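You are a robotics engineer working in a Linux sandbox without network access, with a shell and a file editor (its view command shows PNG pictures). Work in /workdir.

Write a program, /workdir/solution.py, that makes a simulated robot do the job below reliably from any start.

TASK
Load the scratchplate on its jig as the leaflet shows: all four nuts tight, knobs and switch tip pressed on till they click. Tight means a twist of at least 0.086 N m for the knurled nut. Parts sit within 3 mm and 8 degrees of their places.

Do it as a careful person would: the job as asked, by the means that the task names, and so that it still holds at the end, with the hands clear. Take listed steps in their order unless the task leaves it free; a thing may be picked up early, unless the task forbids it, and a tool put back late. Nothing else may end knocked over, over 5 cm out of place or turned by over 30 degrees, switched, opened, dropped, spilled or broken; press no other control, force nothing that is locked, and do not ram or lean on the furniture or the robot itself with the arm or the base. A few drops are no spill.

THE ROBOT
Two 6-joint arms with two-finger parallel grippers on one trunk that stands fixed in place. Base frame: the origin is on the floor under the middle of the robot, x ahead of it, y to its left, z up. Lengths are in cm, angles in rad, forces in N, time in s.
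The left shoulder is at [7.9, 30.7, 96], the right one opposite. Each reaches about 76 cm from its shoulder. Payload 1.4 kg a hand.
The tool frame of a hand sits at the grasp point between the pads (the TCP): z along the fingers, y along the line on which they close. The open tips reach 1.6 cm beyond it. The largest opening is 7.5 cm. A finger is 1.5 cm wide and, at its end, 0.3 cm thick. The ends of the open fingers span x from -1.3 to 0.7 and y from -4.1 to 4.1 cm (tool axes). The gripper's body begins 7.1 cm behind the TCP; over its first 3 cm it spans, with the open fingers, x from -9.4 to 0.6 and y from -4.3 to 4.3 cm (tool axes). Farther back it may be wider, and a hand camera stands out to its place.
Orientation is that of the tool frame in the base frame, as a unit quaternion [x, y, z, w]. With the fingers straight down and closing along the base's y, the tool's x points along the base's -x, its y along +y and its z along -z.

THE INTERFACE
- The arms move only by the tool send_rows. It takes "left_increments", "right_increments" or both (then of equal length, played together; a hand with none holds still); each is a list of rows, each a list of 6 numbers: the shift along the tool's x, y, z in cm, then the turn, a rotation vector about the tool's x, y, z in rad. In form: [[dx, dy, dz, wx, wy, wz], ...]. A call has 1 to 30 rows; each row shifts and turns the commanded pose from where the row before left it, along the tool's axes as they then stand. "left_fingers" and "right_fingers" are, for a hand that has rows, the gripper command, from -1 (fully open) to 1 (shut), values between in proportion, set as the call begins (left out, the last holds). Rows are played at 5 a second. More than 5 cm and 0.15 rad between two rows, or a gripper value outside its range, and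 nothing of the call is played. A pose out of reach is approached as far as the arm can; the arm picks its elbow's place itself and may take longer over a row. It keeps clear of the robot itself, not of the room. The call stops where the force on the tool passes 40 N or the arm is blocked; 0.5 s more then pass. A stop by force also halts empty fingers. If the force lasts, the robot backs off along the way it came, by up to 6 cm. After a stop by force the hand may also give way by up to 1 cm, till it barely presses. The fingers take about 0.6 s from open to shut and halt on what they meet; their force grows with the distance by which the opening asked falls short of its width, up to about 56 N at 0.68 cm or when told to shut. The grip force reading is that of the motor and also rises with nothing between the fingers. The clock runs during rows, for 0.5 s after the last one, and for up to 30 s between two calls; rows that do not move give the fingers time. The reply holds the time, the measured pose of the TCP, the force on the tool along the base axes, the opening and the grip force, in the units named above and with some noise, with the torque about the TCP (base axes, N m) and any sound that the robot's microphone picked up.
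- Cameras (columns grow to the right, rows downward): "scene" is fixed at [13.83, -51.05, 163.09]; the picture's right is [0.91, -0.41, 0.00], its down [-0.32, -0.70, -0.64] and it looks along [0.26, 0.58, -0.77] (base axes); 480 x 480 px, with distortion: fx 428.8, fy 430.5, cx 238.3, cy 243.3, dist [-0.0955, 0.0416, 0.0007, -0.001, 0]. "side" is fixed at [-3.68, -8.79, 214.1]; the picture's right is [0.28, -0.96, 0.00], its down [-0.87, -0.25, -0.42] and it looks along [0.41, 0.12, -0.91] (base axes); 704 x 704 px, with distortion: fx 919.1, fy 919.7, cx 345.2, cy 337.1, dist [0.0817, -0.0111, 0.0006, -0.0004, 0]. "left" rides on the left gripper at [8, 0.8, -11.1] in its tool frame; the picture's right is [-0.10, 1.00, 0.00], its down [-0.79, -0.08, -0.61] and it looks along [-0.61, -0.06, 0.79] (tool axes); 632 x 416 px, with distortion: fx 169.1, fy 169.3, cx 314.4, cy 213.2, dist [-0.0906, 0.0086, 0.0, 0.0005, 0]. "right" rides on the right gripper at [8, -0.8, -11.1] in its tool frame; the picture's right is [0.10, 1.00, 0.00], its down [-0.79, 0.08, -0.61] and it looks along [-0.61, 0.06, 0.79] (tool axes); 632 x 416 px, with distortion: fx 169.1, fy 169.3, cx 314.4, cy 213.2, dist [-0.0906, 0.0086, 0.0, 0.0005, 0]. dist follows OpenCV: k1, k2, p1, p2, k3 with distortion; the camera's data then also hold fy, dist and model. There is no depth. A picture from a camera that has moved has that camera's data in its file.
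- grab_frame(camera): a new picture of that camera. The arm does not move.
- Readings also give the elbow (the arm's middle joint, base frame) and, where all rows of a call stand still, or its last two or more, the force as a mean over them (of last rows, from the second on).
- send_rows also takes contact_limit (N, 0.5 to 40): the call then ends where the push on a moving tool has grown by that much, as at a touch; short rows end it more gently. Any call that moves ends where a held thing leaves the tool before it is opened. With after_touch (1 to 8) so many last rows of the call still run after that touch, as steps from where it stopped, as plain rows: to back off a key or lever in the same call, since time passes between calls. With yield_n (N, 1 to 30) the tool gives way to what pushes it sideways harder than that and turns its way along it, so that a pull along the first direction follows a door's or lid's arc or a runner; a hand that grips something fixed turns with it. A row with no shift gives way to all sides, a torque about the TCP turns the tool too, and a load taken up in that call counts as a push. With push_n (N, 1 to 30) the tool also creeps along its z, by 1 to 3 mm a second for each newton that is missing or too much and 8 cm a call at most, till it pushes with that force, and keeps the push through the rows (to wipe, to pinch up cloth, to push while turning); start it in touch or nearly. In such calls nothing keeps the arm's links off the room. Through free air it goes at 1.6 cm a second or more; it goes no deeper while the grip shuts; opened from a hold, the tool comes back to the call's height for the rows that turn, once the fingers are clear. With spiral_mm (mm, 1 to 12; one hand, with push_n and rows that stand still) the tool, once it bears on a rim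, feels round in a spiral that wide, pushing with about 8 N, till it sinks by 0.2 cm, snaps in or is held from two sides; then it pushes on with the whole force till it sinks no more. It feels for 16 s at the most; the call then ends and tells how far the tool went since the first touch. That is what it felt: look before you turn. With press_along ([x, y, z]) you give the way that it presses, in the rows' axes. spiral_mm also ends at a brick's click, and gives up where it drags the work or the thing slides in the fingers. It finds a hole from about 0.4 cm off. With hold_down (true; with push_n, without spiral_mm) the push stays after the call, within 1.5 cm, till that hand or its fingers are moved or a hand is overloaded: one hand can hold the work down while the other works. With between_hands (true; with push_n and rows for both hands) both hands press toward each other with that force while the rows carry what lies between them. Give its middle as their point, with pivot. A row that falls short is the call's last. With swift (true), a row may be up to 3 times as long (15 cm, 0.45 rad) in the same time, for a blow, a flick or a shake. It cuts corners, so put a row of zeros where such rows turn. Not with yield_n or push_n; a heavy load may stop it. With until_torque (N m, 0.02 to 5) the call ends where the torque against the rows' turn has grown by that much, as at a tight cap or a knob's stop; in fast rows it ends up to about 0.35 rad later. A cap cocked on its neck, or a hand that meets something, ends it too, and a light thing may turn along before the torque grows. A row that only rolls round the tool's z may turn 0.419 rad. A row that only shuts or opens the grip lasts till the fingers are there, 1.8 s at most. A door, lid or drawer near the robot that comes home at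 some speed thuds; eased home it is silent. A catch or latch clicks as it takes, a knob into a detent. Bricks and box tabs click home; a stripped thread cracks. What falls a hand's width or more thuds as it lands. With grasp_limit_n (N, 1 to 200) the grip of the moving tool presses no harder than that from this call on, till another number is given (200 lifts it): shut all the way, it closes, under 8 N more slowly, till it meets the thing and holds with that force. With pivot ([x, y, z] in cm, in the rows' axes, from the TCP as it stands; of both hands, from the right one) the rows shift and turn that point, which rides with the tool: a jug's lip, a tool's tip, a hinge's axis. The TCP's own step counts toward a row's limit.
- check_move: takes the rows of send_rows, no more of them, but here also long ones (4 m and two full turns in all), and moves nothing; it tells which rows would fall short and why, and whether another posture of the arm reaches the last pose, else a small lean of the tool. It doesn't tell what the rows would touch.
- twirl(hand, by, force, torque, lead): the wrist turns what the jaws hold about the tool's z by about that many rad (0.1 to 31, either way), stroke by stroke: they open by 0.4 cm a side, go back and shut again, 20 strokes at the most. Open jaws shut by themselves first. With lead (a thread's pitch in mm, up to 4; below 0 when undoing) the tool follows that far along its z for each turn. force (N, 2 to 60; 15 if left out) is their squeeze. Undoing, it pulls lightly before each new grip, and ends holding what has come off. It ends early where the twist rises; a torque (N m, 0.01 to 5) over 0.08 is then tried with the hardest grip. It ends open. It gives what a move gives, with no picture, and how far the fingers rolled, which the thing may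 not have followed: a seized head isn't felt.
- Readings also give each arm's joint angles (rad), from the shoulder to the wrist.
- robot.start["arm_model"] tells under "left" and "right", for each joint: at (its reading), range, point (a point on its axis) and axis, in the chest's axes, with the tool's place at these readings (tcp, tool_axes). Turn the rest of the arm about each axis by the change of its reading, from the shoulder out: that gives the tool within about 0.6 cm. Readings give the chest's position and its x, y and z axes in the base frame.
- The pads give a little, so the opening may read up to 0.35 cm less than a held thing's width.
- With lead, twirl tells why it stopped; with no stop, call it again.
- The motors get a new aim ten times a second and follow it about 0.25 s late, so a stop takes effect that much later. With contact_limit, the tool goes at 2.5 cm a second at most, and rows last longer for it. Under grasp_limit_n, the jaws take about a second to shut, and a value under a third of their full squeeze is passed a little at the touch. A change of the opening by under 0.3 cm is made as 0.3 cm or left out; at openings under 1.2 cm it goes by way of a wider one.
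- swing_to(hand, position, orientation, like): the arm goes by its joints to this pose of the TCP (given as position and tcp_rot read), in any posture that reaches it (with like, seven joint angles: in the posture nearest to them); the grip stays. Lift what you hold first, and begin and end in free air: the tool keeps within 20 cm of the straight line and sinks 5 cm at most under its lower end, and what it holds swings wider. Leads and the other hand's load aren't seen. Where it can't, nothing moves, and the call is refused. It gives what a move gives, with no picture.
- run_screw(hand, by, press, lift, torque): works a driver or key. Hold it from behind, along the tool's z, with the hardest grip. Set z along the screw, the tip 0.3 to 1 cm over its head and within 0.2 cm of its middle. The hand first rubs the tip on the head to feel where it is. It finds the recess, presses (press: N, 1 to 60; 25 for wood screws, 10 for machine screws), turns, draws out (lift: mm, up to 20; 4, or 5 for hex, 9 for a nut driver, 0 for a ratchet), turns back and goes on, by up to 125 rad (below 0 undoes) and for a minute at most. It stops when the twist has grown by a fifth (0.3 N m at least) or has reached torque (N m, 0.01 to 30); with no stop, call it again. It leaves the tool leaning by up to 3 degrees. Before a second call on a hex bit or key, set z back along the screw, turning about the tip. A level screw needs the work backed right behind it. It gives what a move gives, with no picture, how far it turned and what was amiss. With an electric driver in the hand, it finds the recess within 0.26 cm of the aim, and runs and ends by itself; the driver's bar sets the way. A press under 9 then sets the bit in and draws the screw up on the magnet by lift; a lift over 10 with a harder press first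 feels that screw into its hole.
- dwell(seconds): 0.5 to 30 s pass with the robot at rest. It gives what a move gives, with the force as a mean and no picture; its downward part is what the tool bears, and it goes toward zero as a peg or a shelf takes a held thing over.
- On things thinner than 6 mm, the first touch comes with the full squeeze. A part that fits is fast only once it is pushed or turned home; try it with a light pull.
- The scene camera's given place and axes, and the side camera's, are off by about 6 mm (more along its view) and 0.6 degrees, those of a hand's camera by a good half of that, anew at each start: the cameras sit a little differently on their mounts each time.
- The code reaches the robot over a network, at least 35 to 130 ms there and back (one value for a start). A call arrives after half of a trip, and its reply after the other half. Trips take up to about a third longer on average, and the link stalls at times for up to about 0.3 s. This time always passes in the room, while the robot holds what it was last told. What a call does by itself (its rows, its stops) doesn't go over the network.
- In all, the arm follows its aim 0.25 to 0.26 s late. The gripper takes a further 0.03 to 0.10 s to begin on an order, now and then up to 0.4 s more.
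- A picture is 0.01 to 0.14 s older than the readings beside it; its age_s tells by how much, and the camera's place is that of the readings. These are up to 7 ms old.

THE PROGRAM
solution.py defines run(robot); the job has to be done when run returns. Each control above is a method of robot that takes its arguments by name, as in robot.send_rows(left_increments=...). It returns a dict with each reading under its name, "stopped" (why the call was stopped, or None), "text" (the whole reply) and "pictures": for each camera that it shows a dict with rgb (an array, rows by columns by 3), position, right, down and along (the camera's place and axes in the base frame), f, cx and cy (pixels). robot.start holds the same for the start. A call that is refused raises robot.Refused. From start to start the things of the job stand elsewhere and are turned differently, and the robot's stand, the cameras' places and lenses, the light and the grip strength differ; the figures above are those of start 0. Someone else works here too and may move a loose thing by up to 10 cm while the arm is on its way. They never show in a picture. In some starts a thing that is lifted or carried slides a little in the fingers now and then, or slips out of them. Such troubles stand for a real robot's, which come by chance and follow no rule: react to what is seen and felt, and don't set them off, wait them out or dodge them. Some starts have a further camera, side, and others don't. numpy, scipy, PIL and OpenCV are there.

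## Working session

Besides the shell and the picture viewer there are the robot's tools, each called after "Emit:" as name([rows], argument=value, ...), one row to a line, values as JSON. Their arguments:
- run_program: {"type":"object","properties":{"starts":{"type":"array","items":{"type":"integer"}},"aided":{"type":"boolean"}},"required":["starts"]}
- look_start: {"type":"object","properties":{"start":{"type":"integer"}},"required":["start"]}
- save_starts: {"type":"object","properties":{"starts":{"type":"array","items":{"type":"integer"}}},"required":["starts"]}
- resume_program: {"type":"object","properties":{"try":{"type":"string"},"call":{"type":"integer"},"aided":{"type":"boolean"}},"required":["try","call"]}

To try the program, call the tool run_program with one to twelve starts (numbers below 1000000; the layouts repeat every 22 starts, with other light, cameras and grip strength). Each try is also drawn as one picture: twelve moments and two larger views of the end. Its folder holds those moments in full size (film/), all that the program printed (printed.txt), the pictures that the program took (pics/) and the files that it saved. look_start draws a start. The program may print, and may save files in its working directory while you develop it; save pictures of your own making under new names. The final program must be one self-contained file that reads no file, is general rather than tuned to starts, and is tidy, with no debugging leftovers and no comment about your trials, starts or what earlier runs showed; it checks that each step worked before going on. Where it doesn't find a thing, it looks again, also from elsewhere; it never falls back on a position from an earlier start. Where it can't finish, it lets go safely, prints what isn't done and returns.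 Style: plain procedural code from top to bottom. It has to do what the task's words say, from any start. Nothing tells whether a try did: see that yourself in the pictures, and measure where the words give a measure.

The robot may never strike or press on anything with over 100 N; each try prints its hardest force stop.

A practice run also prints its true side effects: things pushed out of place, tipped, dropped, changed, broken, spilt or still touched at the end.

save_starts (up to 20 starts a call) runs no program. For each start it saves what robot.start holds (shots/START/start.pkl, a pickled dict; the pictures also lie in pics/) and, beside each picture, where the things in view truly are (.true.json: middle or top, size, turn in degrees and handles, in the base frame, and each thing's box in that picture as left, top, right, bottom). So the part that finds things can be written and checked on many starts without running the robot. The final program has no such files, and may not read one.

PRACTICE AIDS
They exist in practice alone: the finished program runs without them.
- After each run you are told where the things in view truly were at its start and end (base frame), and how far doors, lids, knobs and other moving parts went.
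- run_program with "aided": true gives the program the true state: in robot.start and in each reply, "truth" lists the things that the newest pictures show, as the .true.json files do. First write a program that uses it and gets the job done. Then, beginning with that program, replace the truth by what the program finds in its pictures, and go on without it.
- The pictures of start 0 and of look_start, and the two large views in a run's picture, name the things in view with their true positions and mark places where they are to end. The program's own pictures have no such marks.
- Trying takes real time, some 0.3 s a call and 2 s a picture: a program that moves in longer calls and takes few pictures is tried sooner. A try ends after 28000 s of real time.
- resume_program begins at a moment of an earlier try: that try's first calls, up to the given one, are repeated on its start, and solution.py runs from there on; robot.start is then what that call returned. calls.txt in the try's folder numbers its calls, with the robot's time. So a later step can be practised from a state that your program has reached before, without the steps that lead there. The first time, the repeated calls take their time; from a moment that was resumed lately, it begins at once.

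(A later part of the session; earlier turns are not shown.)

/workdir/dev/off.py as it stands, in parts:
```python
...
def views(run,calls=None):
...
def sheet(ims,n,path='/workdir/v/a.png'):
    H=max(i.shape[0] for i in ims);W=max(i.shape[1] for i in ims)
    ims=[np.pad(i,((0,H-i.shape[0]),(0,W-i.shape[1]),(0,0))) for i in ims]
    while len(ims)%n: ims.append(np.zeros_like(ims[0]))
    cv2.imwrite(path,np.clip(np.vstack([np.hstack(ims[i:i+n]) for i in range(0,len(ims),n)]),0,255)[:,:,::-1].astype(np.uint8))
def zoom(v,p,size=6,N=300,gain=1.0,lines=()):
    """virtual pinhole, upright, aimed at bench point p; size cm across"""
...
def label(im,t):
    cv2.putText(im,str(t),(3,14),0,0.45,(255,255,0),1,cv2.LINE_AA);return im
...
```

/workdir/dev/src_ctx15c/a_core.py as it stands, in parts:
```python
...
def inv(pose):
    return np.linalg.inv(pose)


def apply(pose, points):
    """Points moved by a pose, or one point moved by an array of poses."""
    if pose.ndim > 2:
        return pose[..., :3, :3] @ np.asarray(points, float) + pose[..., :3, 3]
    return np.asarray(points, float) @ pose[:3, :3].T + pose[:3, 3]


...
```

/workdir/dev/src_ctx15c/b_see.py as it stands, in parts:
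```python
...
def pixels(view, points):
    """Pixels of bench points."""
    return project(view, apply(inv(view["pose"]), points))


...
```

View /workdir/v/a.png

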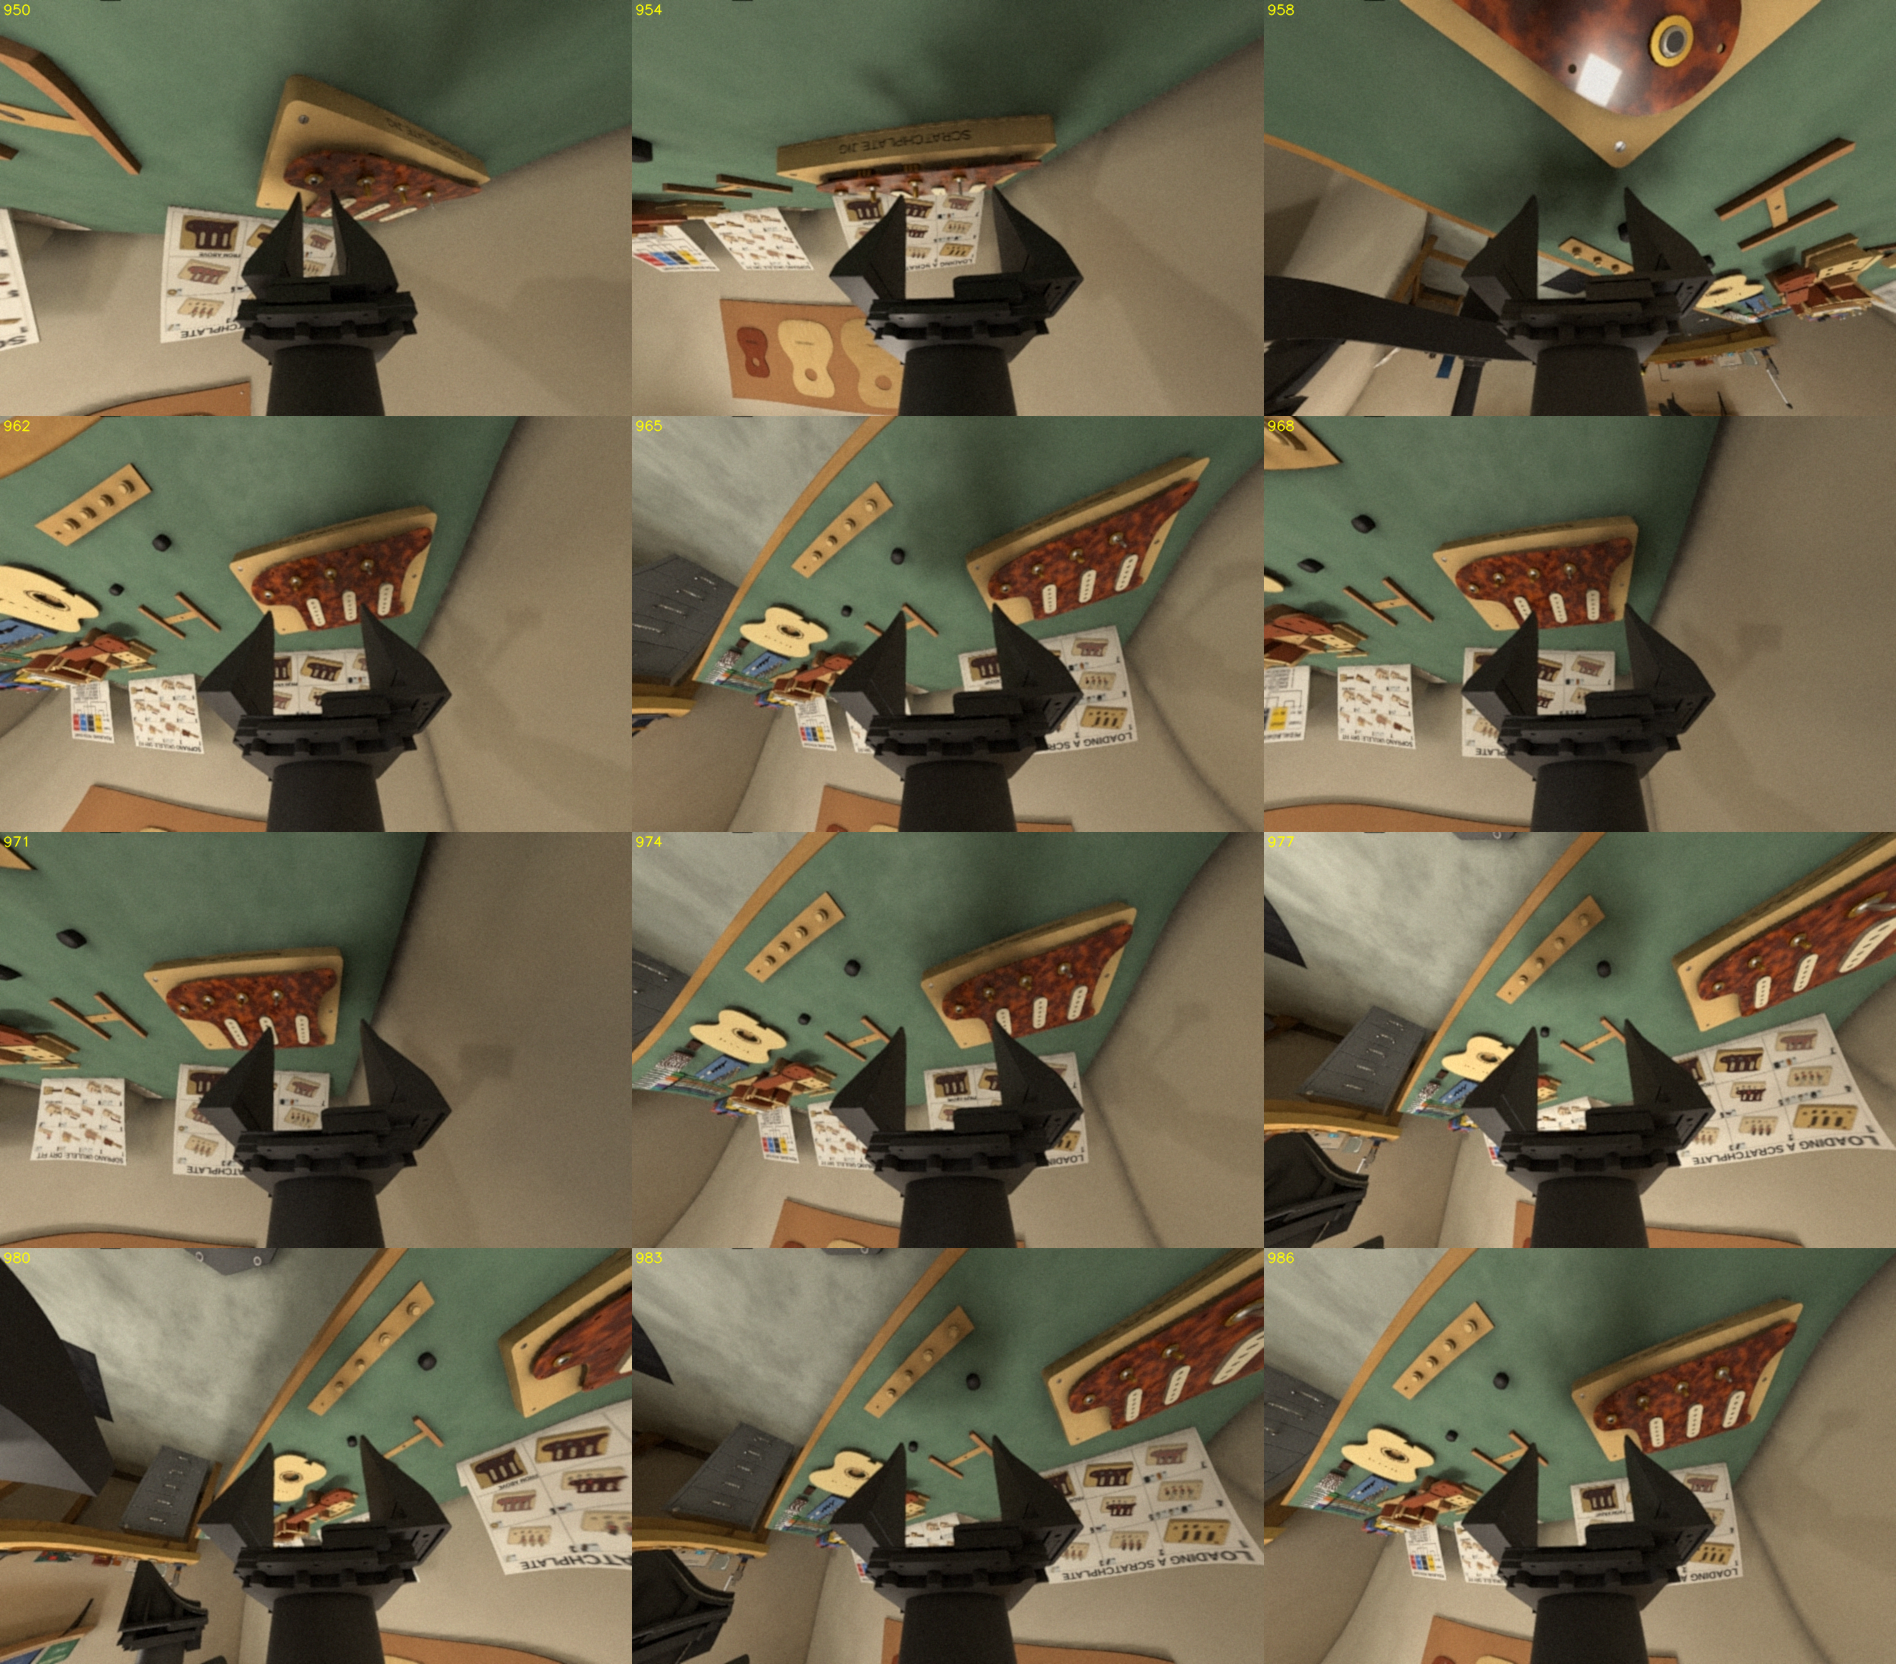

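```bash
cd /workdir; cat > dev/w80.py <<'EOF'
exec(open('dev/off.py').read())
V=[v for v in views('044_start244') if v['call']<950]
p=(-13.783,-2.091,0.42)
ims=[]
for v in V:
    q=apply(inv(v['pose']),p)
    if q[2]<1: continue
    uv=pixels(v,np.array([p]))[0]
    if not(0<uv[0]<632 and 0<uv[1]<416) or v['hidden'][int(uv[1]),int(uv[0])]: continue
    ims.append(label(zoom(v,p,12,150,1.3),v['call']))
print(len(ims))
sheet(ims[:120],12)
EOF
python3 dev/w80.py; awk '/CK pickup/{n++} n>=1 && n<3' runs/044_start244/out.txt | cut -c1-200 | head -150
```

```text
142
[63 121s] CK pickup [ 0.179 -0.116  0.158  0.    -0.009  0.003]
[63 121s] plan pickup left None -2.111
[65 134s] stroke pickup left [-0.013  0.1    0.   ] [-0. -8.  0.] None
[66 134s]   fit 0.665 0.53 [-0.02  -0.008 -0.    -0.    -0.     0.006] (206, 206)
[69 145s]   stroked [ 0.158 -0.512  0.004]
[76 153s]   blot [-13.43    5.547   0.95 ] 1.165 1.0
[76 153s]   blot [-13.43    5.547   0.95 ] 1.165 1.0
[76 153s]   blot [-12.701   4.442   0.95 ] 0.832 1.0
[76 153s]   blot [-14.495   7.186   0.95 ] 0.776 1.0
[76 153s]   blot [-13.43    5.547   0.95 ] 1.165 1.0
[82 171s]   close [-13.422   5.573   0.95 ] 1.143 1.0 2 None
[82 171s]   now [-13.422   5.573   0.95 ] [ 0. -0.  1.] None
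[82 171s] plan pickup left True -1.757
[84 179s] pick pickup left [-0.985  0.75  -0.   ]
[85 179s]   fit 0.626 0.508 [-0.004 -0.019 -0.     0.    -0.    -0.   ] (256, 294)
[87 184s]   lag [-0.029  0.001 -0.008 -0.     0.006 -0.   ] width 1.38 1.39 31.4 None
[88 184s]   held [-0.014  0.011  0.112 -0.002  0.009  0.004] (175, 265)
[91 192s]   slid? 0.8719214 0.8719214 0.0 1.486 1.486 [0. 0. 0.] [2.376 2.109 3.729] None
[94 197s]   align [-0.069  0.06   0.078 -0.001  0.002 -0.001] (260, 268)
[97 200s]   align [ 0.004  0.039 -0.048 -0.001  0.    -0.002] (253, 257)
[98 203s]     peck [0. 0.] 0.0 [ 0.012  0.056 -0.157]
[99 206s]     peck [-0.085 -0.062] 0.003 [-0.109 -0.063 -0.056]
[100 209s]     peck [ 0.124 -0.056] -0.008 [ 0.031 -0.042 -0.256]
[102 211s]   down [-0.136 -0.009  0.009  0.001  0.004 -0.006] (279, 286) None
[105 216s]   seated None
[105 216s] CK pickup [ 0.184 -0.092  0.209  0.    -0.009  0.002]
[105 216s] plan pickup left None -2.964
[107 225s] stroke pickup left [-0.307  0.1    0.   ] [-0. -8.  0.] None
[108 225s]   fit 0.619 0.511 [-0.078 -0.066 -0.     0.    -0.     0.017] (0, 12)
[111 236s]   stroked [ 0.173 -0.718  0.04 ]
[118 245s]   blot [-22.374   8.124   0.95 ] 1.224 1.0
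[118 245s]   blot [-22.372   8.125   0.95 ] 1.224 1.0
[118 245s]   blot [-23.385   9.21    0.95 ] 0.945 1.0
[118 245s]   blot [-21.012   6.688   0.95 ] 0.792 1.0
[118 245s]   blot [-22.374   8.124   0.95 ] 1.224 1.0
[124 260s]   close [-22.345   8.135   0.95 ] 1.232 1.0 2 None
[124 260s]   now [-22.345   8.135   0.95 ] [-0. -0.  1.] None
[124 260s] plan pickup left False -2.132
[125 266s] pick pickup left [-0.819  0.1    0.   ]
[126 266s]   fit 0.642 0.446 [-0.046  0.023 -0.     0.    -0.    -0.006] (85, 87)
[128 271s]   lag [-0.072 -0.077 -0.056  0.001 -0.003  0.004] width 1.38 1.39 30.8 None
[129 271s]   held [ 0.067  0.031  0.104  0.003  0.002 -0.002] (81, 83)
[131 275s]   slid? 0.570153 0.57682055 0.08 1.04 1.04 [-0.12  0.12 -0.  ] [-16.042  -3.874   0.578] None
[135 283s] plan pickup left True -0.48
[136 287s] pick pickup left [-1.047  0.75  -0.   ]
[137 287s]   fit 0.509 0.615 [-0.145 -0.042 -0.     0.    -0.    -0.001] (274, 305)
[139 291s]   lag [-0.019  0.007 -0.03   0.001  0.003 -0.002] width 1.38 1.39 30.8 None
[140 291s]   held [ 0.058 -0.007  0.02   0.016  0.003  0.013] (240, 303)
[141 291s]   TEXT send_rows heard: thud | stopped in row 8 (left hand): the held thing left the tool; the commanded pose is now the measured one
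[141 294s] DROPPED pickup [-5.874 -3.842  3.713] None
[142 294s]   TEXT send_rows heard: thud
[147 302s]   blot [-12.671  -4.416   0.896] 0.97 -0.026
[147 302s]   blot [-12.671  -4.416   0.896] 0.97 -0.026
[147 302s]   blot [-11.969  -5.583   0.948] 0.834 -0.276
[147 302s]   blot [-12.894  -3.058   0.948] 0.785 -0.276
[147 302s]   blot [ -5.335 -10.595   3.55 ] 0.202 1.0
[153 320s]   close [-12.437  -4.284   0.948] 0.957 -0.276 2 None
[153 320s] plan pickup left None -3.509
[154 332s] stroke pickup left [-1.437  0.2    0.   ] [-2.105  5.081  0.   ] None
[155 332s]   fit 0.616 0.3 [-0.049  0.007  0.026 -0.    -0.002  0.001] (267, 272)
[158 342s]   stroked [-1.003  0.94  -0.005]
[165 352s]   blot [-13.898  -0.105   0.787] 0.964 -0.028
[165 352s]   blot [-13.9    -0.095   0.788] 0.963 -0.025
[165 352s]   blot [-14.256   1.494   0.948] 0.811 -0.276
[165 352s]   blot [-13.265  -1.005   0.948] 0.876 -0.276
[165 352s]   blot [-13.654  -0.01    0.948] 0.949 -0.276
[171 370s]   close [-13.665   0.029   0.948] 1.009 -0.276 2 None
[171 370s]   now [-13.665   0.029   0.948] [-0.893 -0.356 -0.276] None
[171 370s] plan pickup left None -0.95
[173 384s] stroke pickup left [-1.351  0.1    0.   ] [1.148 2.772 0.   ] None
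[174 384s]   fit 0.655 0.354 [ 0.062  0.011  0.037 -0.    -0.011  0.003] (294, 296)
[176 390s]   stroked [0.566 0.516 0.026]
[183 400s]   blot [-13.068   2.163   0.84 ] 0.988 -0.022
[183 400s]   blot [-12.844   2.269   0.948] 0.997 -0.276
[183 400s]   blot [-12.454   1.507   0.749] 0.909 -0.328
[183 400s]   blot [-13.475   4.015   0.948] 0.748 -0.276
[183 400s]   blot [-12.831   2.27    0.948] 0.99 -0.276
[189 422s]   close [-12.836   2.299   0.948] 1.061 -0.276 2 None
[189 422s]   now [-12.836   2.299   0.948] [-0.904 -0.327 -0.276] None
[189 422s] plan pickup left None -0.95
[191 434s] stroke pickup left [-1.3  0.1  0. ] [0. 3. 0.] None
[192 434s]   fit 0.639 0.344 [ 0.044  0.005  0.016 -0.    -0.001  0.   ] (270, 275)
[194 441s]   stroked [-0.028  0.702  0.051]
[201 451s]   blot [-12.796   4.693   0.948] 1.115 -0.276
[201 451s]   blot [-12.796   4.693   0.948] 1.115 -0.276
[201 451s]   blot [-12.407   3.608   0.948] 0.929 -0.276
[201 451s]   blot [-13.387   6.284   0.948] 0.823 -0.276
[201 451s]   blot [-12.153   2.965   0.948] 0.827 -0.276
[207 470s]   close [-12.801   4.719   0.948] 1.166 -0.276 2 None
[207 470s]   now [-12.801   4.719   0.948] [-0.903 -0.33  -0.276] None
[207 470s] plan pickup left None -0.95
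[209 482s] stroke pickup left [ 0.353  0.1   -0.   ] [0. 3. 0.] None
[210 482s]   fit 0.568 0.409 [ 0.004  0.012  0.041  0.     0.006 -0.002] (219, 222)
[214 492s]   stroked [ 0.125  2.137 -0.368]
[221 501s]   blot [-12.758   6.548   0.948] 1.062 -0.276
[221 501s]   blot [-12.754   6.539   0.948] 1.06 -0.276
[221 501s]   blot [-12.483   5.836   0.948] 0.897 -0.276
[221 501s]   blot [-13.429   8.232   0.948] 0.787 -0.276
[221 501s]   blot [-12.754   6.539   0.948] 1.06 -0.276
[227 521s]   close [-12.757   6.523   0.948] 1.092 -0.276 2 None
[227 521s]   now [-12.757   6.523   0.948] [-0.899 -0.341 -0.276] None
[227 521s] plan pickup left None -0.95
[229 534s] stroke pickup left [-0.407  0.1    0.   ] [-1.148  2.772  0.   ] None
[230 534s]   fit 0.497 0.368 [-0.016 -0.005 -0.019  0.     0.017 -0.005] (108, 111)
[232 540s]   stroked [-0.762  1.677 -0.259]
[239 548s]   blot [-13.273   8.486   0.53 ] 1.072 -0.319
[239 548s]   blot [-13.396   8.394   0.948] 1.053 -0.276
[239 548s]   blot [-13.499   8.092   0.782] 0.98 0.009
[239 548s]   blot [-14.062  10.105   0.948] 0.8 -0.276
[239 548s]   blot [-13.397   8.408   0.948] 1.053 -0.276
[245 568s]   close [-13.395   8.431   0.948] 1.147 -0.276 2 None
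[245 568s]   now [-13.395   8.431   0.948] [-0.899 -0.341 -0.276] None
[245 568s] plan pickup left None -0.95
[247 579s] stroke pickup left [-0.365  0.1    0.   ] [-2.772  1.148  0.   ] None
[248 579s]   fit 0.495 0.398 [ 0.021 -0.006 -0.021  0.     0.021 -0.006] (87, 88)
[250 586s]   stroked [-2.18   0.725 -0.211]
[257 594s]   blot [-14.999   8.911   0.58 ] 0.997 0.016
[257 594s]   blot [-15.022   8.885   0.62 ] 0.997 0.003
[257 594s]   blot [-14.991   8.586   0.935] 0.902 0.023
[257 594s]   blot [-15.301  10.56    0.733] 0.767 -0.391
[257 594s]   blot [-14.318   7.497   0.948] 0.739 -0.276
[263 608s]   close [-14.898   9.003   0.948] 1.079 -0.276 2 None
[263 608s]   now [-14.898   9.003   0.948] [-0.901 -0.336 -0.276] None
[263 608s] plan pickup left None -0.2
[264 617s] stroke pickup left [-0.504  0.2    0.   ] [ 3.307  1.234 -0.865] None
[265 617s]   fit 0.538 0.344 [ 0.055 -0.001 -0.005  0.     0.007 -0.002] (112, 116)
[267 624s]   stroked [ 3.013  0.808 -0.597]
[274 632s]   blot [-14.417   9.131   0.948] 1.087 -0.276
[274 632s]   blot [-14.417   9.131   0.948] 1.087 -0.276
[274 632s]   blot [-14.871  10.267   0.948] 0.937 -0.276
[274 632s]   blot [-13.968   7.91    0.948] 0.881 -0.276
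[274 632s]   blot [-14.872  10.352   0.719] 0.946 -0.305
[280 649s]   close [-14.417   9.168   0.948] 1.106 -0.276 2 None
[280 649s]   now [-14.417   9.168   0.948] [-0.9   -0.339 -0.276] None
[280 649s] plan pickup left None -0.2
[282 659s] stroke pickup left [0.099 0.2   0.   ] [ 3.303  1.245 -0.865] None
[283 659s]   fit 0.635 0.41 [-0.017  0.015  0.053  0.     0.012 -0.004] (215, 216)
[286 668s]   stroked [0.398 0.041 0.775]
[293 676s]   blot [-13.571   9.381   0.95 ] 1.177 1.0
[293 676s]   blot [-13.571   9.38    0.95 ] 1.177 1.0
[293 676s]   blot [-13.534   9.144  -0.192] 1.099 -0.999
[293 676s]   blot [-14.283  11.082   0.95 ] 0.784 1.0
[293 676s]   blot [-13.569   9.39   -0.501] 1.177 -0.998
[299 695s]   close [-13.563   9.399   0.95 ] 1.241 1.0 2 None
[299 695s]   now [-13.563   9.399   0.95 ] [0. 0. 1.] None
[299 695s] plan pickup left False -2.496
[300 706s] pick pickup left [-1.169 -0.    -0.   ]
[301 706s]   fit 0.564 0.594 [-0.038  0.019 -0.     0.    -0.    -0.001] (130, 133)
[303 710s]   lag [ 0.006 -0.014 -0.059  0.002  0.001  0.001] width 1.38 1.39 31.2 None
[304 710s]   held [ 0.011 -0.015  0.091  0.006  0.011  0.006] (113, 116)
```

View /workdir/v/a.png

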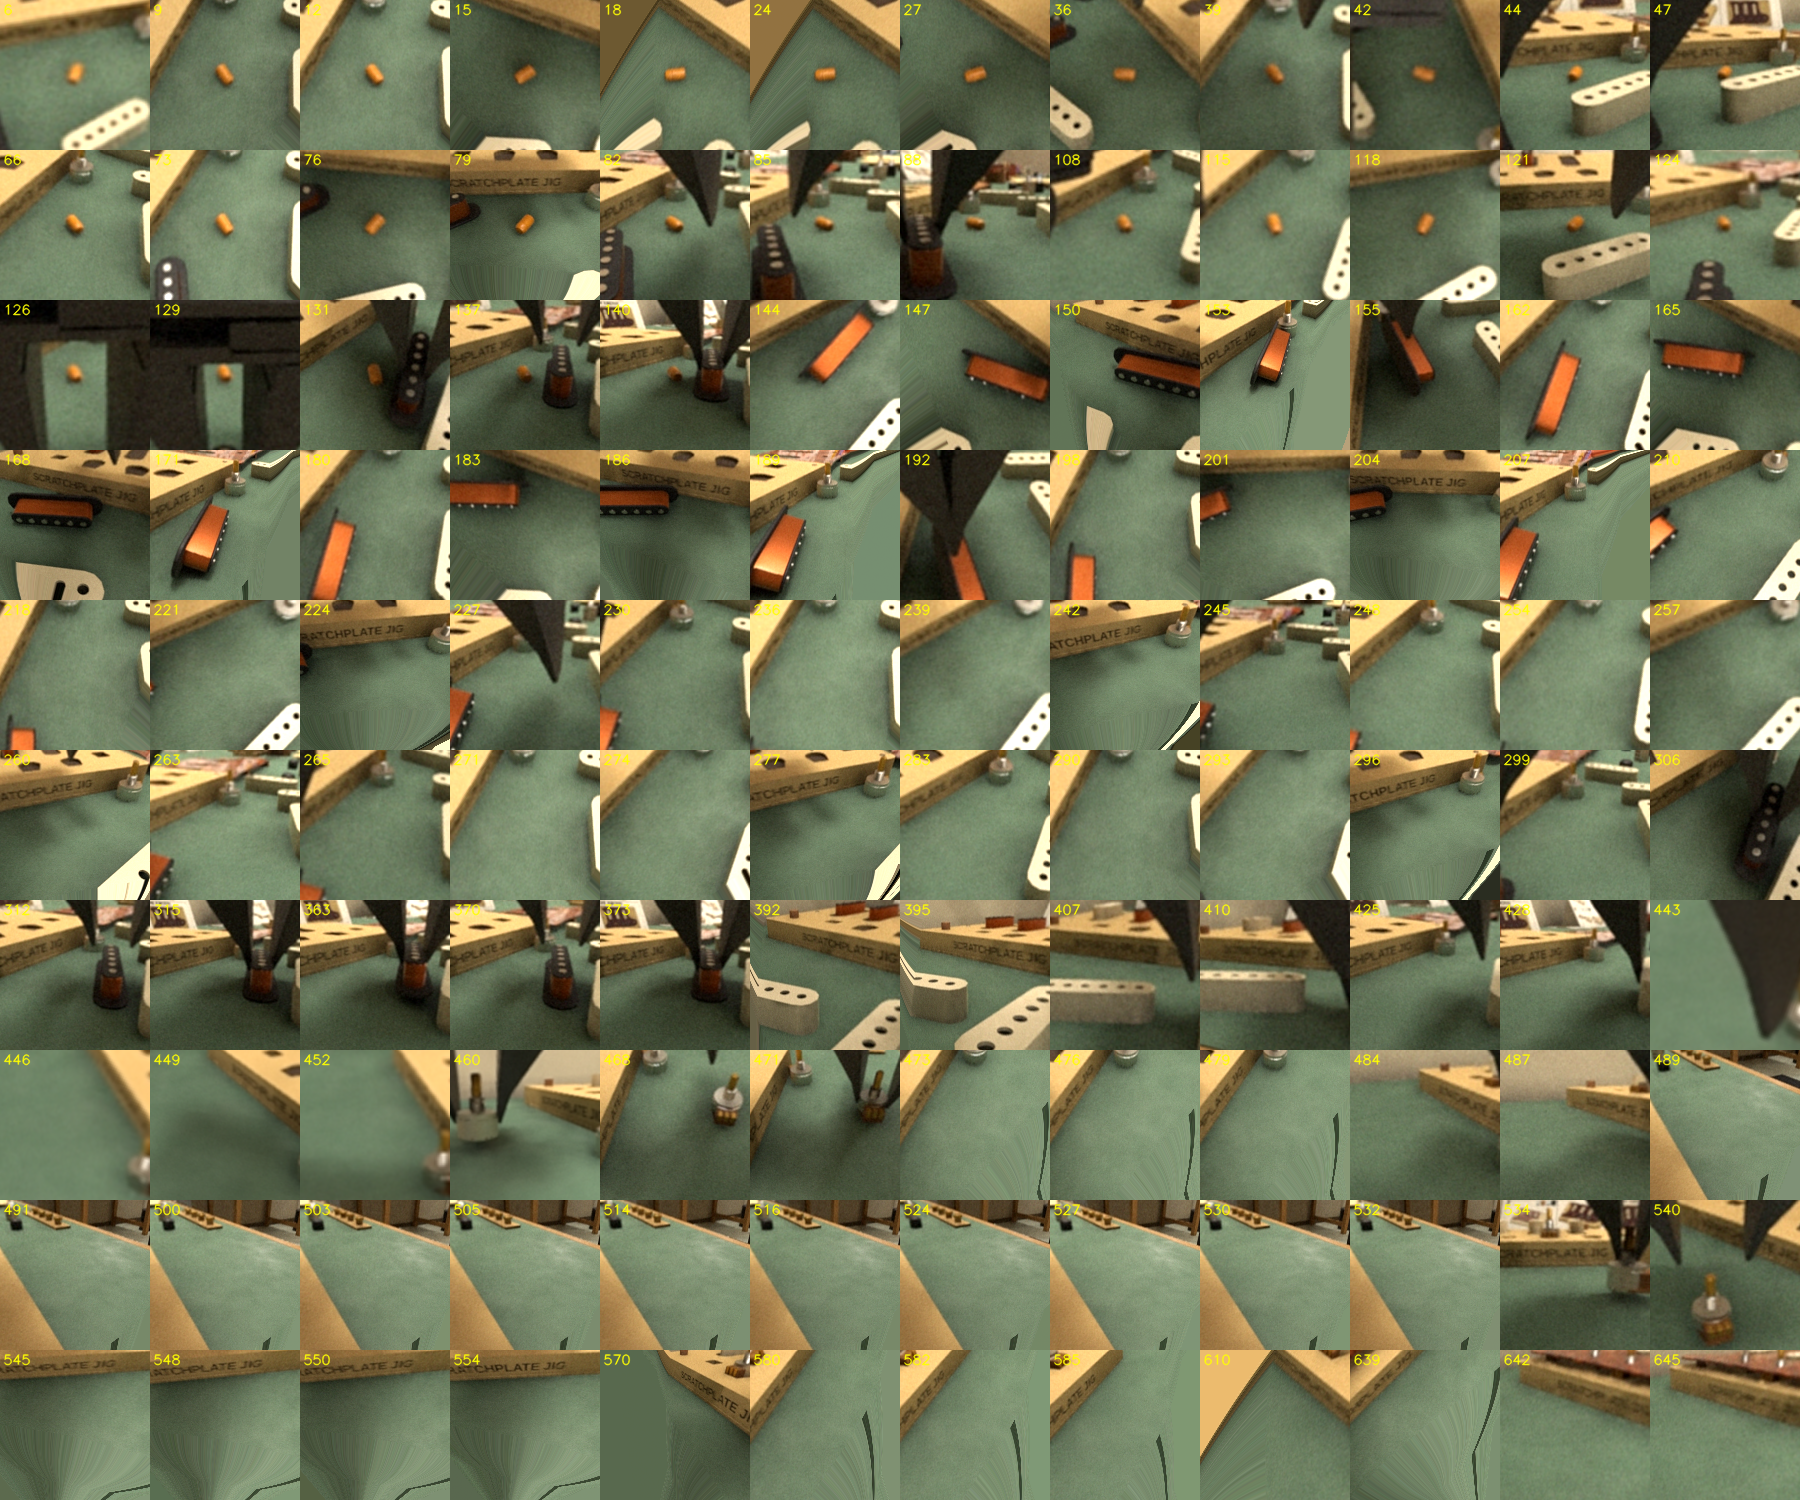

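```bash
cd /workdir; cat final.sh; ./final.sh; wc -l solution.py; grep -n -i -E "note\(|checkpoint|open\(|pickle|truth|trial|debug|print\(" solution.py; grep -n "#" solution.py | cut -c1-170
```

```text
#!/bin/bash
cd /workdir; cat src/[a-y]_*.py | grep -v '^ *note(\|^ *checkpoint(' > solution.py; python3 -m py_compile solution.py; python3 dev/lint.py
unused top []
lines 2809 long []
2809 solution.py
1715:def footprint(kind, pose):
1724:    outline = footprint(kind, stance)
1790:    outline = footprint(kind, pose)
1825:        if maps[0][cells(footprint(kind, poses[-1]))].max() <= support(centre_of(kind, pose)):
2806:        print("The scratchplate is loaded.")
2808:        print("Stopped because %s. Not done: %s." % (trouble, ", ".join(step[0] for step in STEPS[done:])))
36:# ---------------------------------------------------------------- geometry
117:# -------------------------------------------------------------- kinematics
126:# Arm errors: base (6), joint offsets (6), sag of the pitch joints (3), tool (6).
210:# ------------------------------------------------------------------ motion
214:STIFFNESS = np.array([32000, 32000, 32000, 4000, 4000, 4000])  # of the joints, in N cm per rad
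241:            rows.append([*row[:3].round(2).tolist(), *row[3:].round(4).tolist()])  # as the robot rounds them
371:# ---------------------------------------------------------------- pictures
437:# ------------------------------------------------------------- own fingers
502:# ----------------------------------------------------------------- the jig
701:# ------------------------------------------------------------------- parts
917:# ------------------------------------------------------------ finding them
949:# What shows of each kind: colours, height, filled outline, holes in it, weight.
1151:# The colours of each kind's solids, and how it may lie when it has fallen: its tilt and its turn about its own axis.
1160:# The holes that tell a kind's two ends apart: their places along its x, their width, and the end that they are in.
1282:    def edge_on(guess):  # all its edges then fall on one line, which fits any straight edge in the picture
1368:# ---------------------------------------------------------------- the room
1372:STAND = (0.0, -32.6)  # the middle of the two rails on which the plate can be set down
1377:# The robot's own beam and its left pedestal as boxes. Balls round the wrist and round the hand: their middles, and
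1378:# the radii that they need toward the robot and toward the wall.
1506:# ------------------------------------------------------------------ travel
1613:# ------------------------------------------------------------------- grips
1622:# Where each kind may be held: the place (x, y), the lowest point of the fingers, the height of the contact,
1623:# the width, the headings, and how much worse it is than the best grip.
1932:# ------------------------------------------------------------------ survey
2118:# ---------------------------------------------------------- pick and place
2370:# ------------------------------------------------------------- loose fits
2372:# For each kind: the height of its underside when seated and when it first meets what takes it,
2373:# and how far to turn it to and fro when it does not go in.
2488:# --------------------------------------------------------------- the plate
2602:# ---------------------------------------------------- nuts, knobs and tip
2772:# ----------------------------------------------------------------- the job
2774:# The leaflet's steps in their order: the kind of part, the pose to bring it to, and how it is fitted there.
```

```bash
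cd /workdir; sed -n 1,140p solution.py
```

```text
"""Load a scratchplate on its jig with two soft arms and their hand cameras.

Lengths are in cm. Poses are 4 x 4 matrices. The bench frame has its origin on
the bench top under the middle of the jig, x toward the pickup slots, y to the
left, z up. Each arm calibrates itself against the jig from its own pictures.
"""
import cv2
import numpy as np
from scipy.spatial import ConvexHull
from scipy.spatial.transform import Rotation

rad = np.radians
SIDE = {"left": 1, "right": -1}
BENCH_HEIGHT = 74.0
JIG_TOP = 2.6
FULL_OPENING = 7.5
TIP_CORNER = np.array([0.6, 0.0, 1.6])
FOREARM = np.hypot(24.5, 6.0)
FOREARM_ANGLE = np.arctan2(6.0, 24.5)

state = {}


class Trouble(Exception):
    """A step did not work out."""


class Dropped(Trouble):
    """The held part has left the fingers."""


class Blocked(Trouble):
    """The arm could not go where it was to go."""


# ---------------------------------------------------------------- geometry

def turn(axis, angle):
    """Pose that turns about one axis; angle may be an array."""
    angle = np.asarray(angle, float)
    pose = np.zeros(angle.shape + (4, 4))
    i, j = (axis + 1) % 3, (axis + 2) % 3
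    pose[..., 3, 3] = pose[..., axis, axis] = 1
    pose[..., i, i] = pose[..., j, j] = np.cos(angle)
    pose[..., j, i] = np.sin(angle)
    pose[..., i, j] = -np.sin(angle)
    return pose


def shift(x, y=None, z=0.0):
    """Pose that shifts by three numbers, by a vector or by an array of vectors."""
    way = np.asarray(x, float) if y is None else np.stack(np.broadcast_arrays(x, y, z), -1)
    pose = np.zeros(way.shape[:-1] + (4, 4)) + np.eye(4)
    pose[..., :3, 3] = way
    return pose


def flat(x, y, yaw, z=0.0):
    return shift(x, y, z) @ turn(2, yaw)


def to_pose(six):
    pose = shift(six[:3])
    pose[:3, :3] = cv2.Rodrigues(np.array(six[3:6], float))[0]
    return pose


def to_six(pose):
    return np.concatenate([pose[..., :3, 3], Rotation.from_matrix(pose[..., :3, :3]).as_rotvec()], -1)


def inv(pose):
    return np.linalg.inv(pose)


def apply(pose, points):
    """Points moved by a pose, or one point moved by an array of poses."""
    if pose.ndim > 2:
        return pose[..., :3, :3] @ np.asarray(points, float) + pose[..., :3, 3]
    return np.asarray(points, float) @ pose[:3, :3].T + pose[:3, 3]


def wrap(angle, period=2 * np.pi):
    return (angle + period / 2) % period - period / 2


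def yaw_of(pose):
    return np.arctan2(pose[..., 1, 0], pose[..., 0, 0])


def norm(vector):
    return float(np.linalg.norm(vector))


def jacobian(function, x, step=1e-5):
    value = function(x)
    return value, np.stack([(function(x + step * e) - value) / step for e in np.eye(len(x))], -1)


DOWN = turn(1, np.pi).round()


def hand_pose(corner, heading, lean, bank=0.0):
    """Tool pose with the fingers' lower corner at a point, leaning out along a heading."""
    return shift(corner) @ turn(2, heading) @ turn(1, -lean) @ turn(0, bank) @ DOWN @ shift(-TIP_CORNER)


def hand_angles(pose):
    heading, pitch, bank = Rotation.from_matrix((pose @ DOWN)[:3, :3]).as_euler("ZYX")
    return np.array([heading, -pitch, bank])


def corner_of(pose):
    return apply(pose, TIP_CORNER)


# -------------------------------------------------------------- kinematics

LINKS = [(shift(0, 0, 0), 2, 0.0), (shift(2, 0, 0), 1, 0.0), (shift(0, 0, 26.4), 1, -np.pi / 2),
         (shift(24.5, 0, 6), 1, -np.pi / 2), (shift(0, 0, -7.4), 0, 0.0), (shift(0, 0, 0), 2, 0.0)]
WRIST = np.array([-4.4, 0, -16.63])
FLANGE = shift(WRIST) @ DOWN
CAMERA_MOUNT = {"left": to_pose([8.054, 0.787, -11.067, -0.4963, -0.5480, 1.6015]),
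                "right": to_pose([8.035, -0.799, -11.053, -0.5338, -0.4840, 1.4154])}

# Arm errors: base (6), joint offsets (6), sag of the pitch joints (3), tool (6).
ERROR_SPREAD = np.array([1.5, 1.5, 1.0, 0.006, 0.006, 0.02, 0.015, 0.015, 0.015, 0.035, 0.035, 0.035,
                         0.01, 0.01, 0.01, 0.1, 0.1, 0.1, 0.005, 0.005, 0.005])


def forward(hand, joints):
    pose = shift(6, 30 * SIDE[hand], 96)
    for i, (link, axis, zero) in enumerate(LINKS):
        pose = pose @ link @ turn(axis, joints[..., i] + zero)
    return pose @ FLANGE


def inverse(hand, pose):
    """Joint angles for read poses, and by how much the arm is too short for them."""
    x, y, z = np.moveaxis(apply(pose, WRIST) - [6, 30 * SIDE[hand], 96], -1, 0)
```

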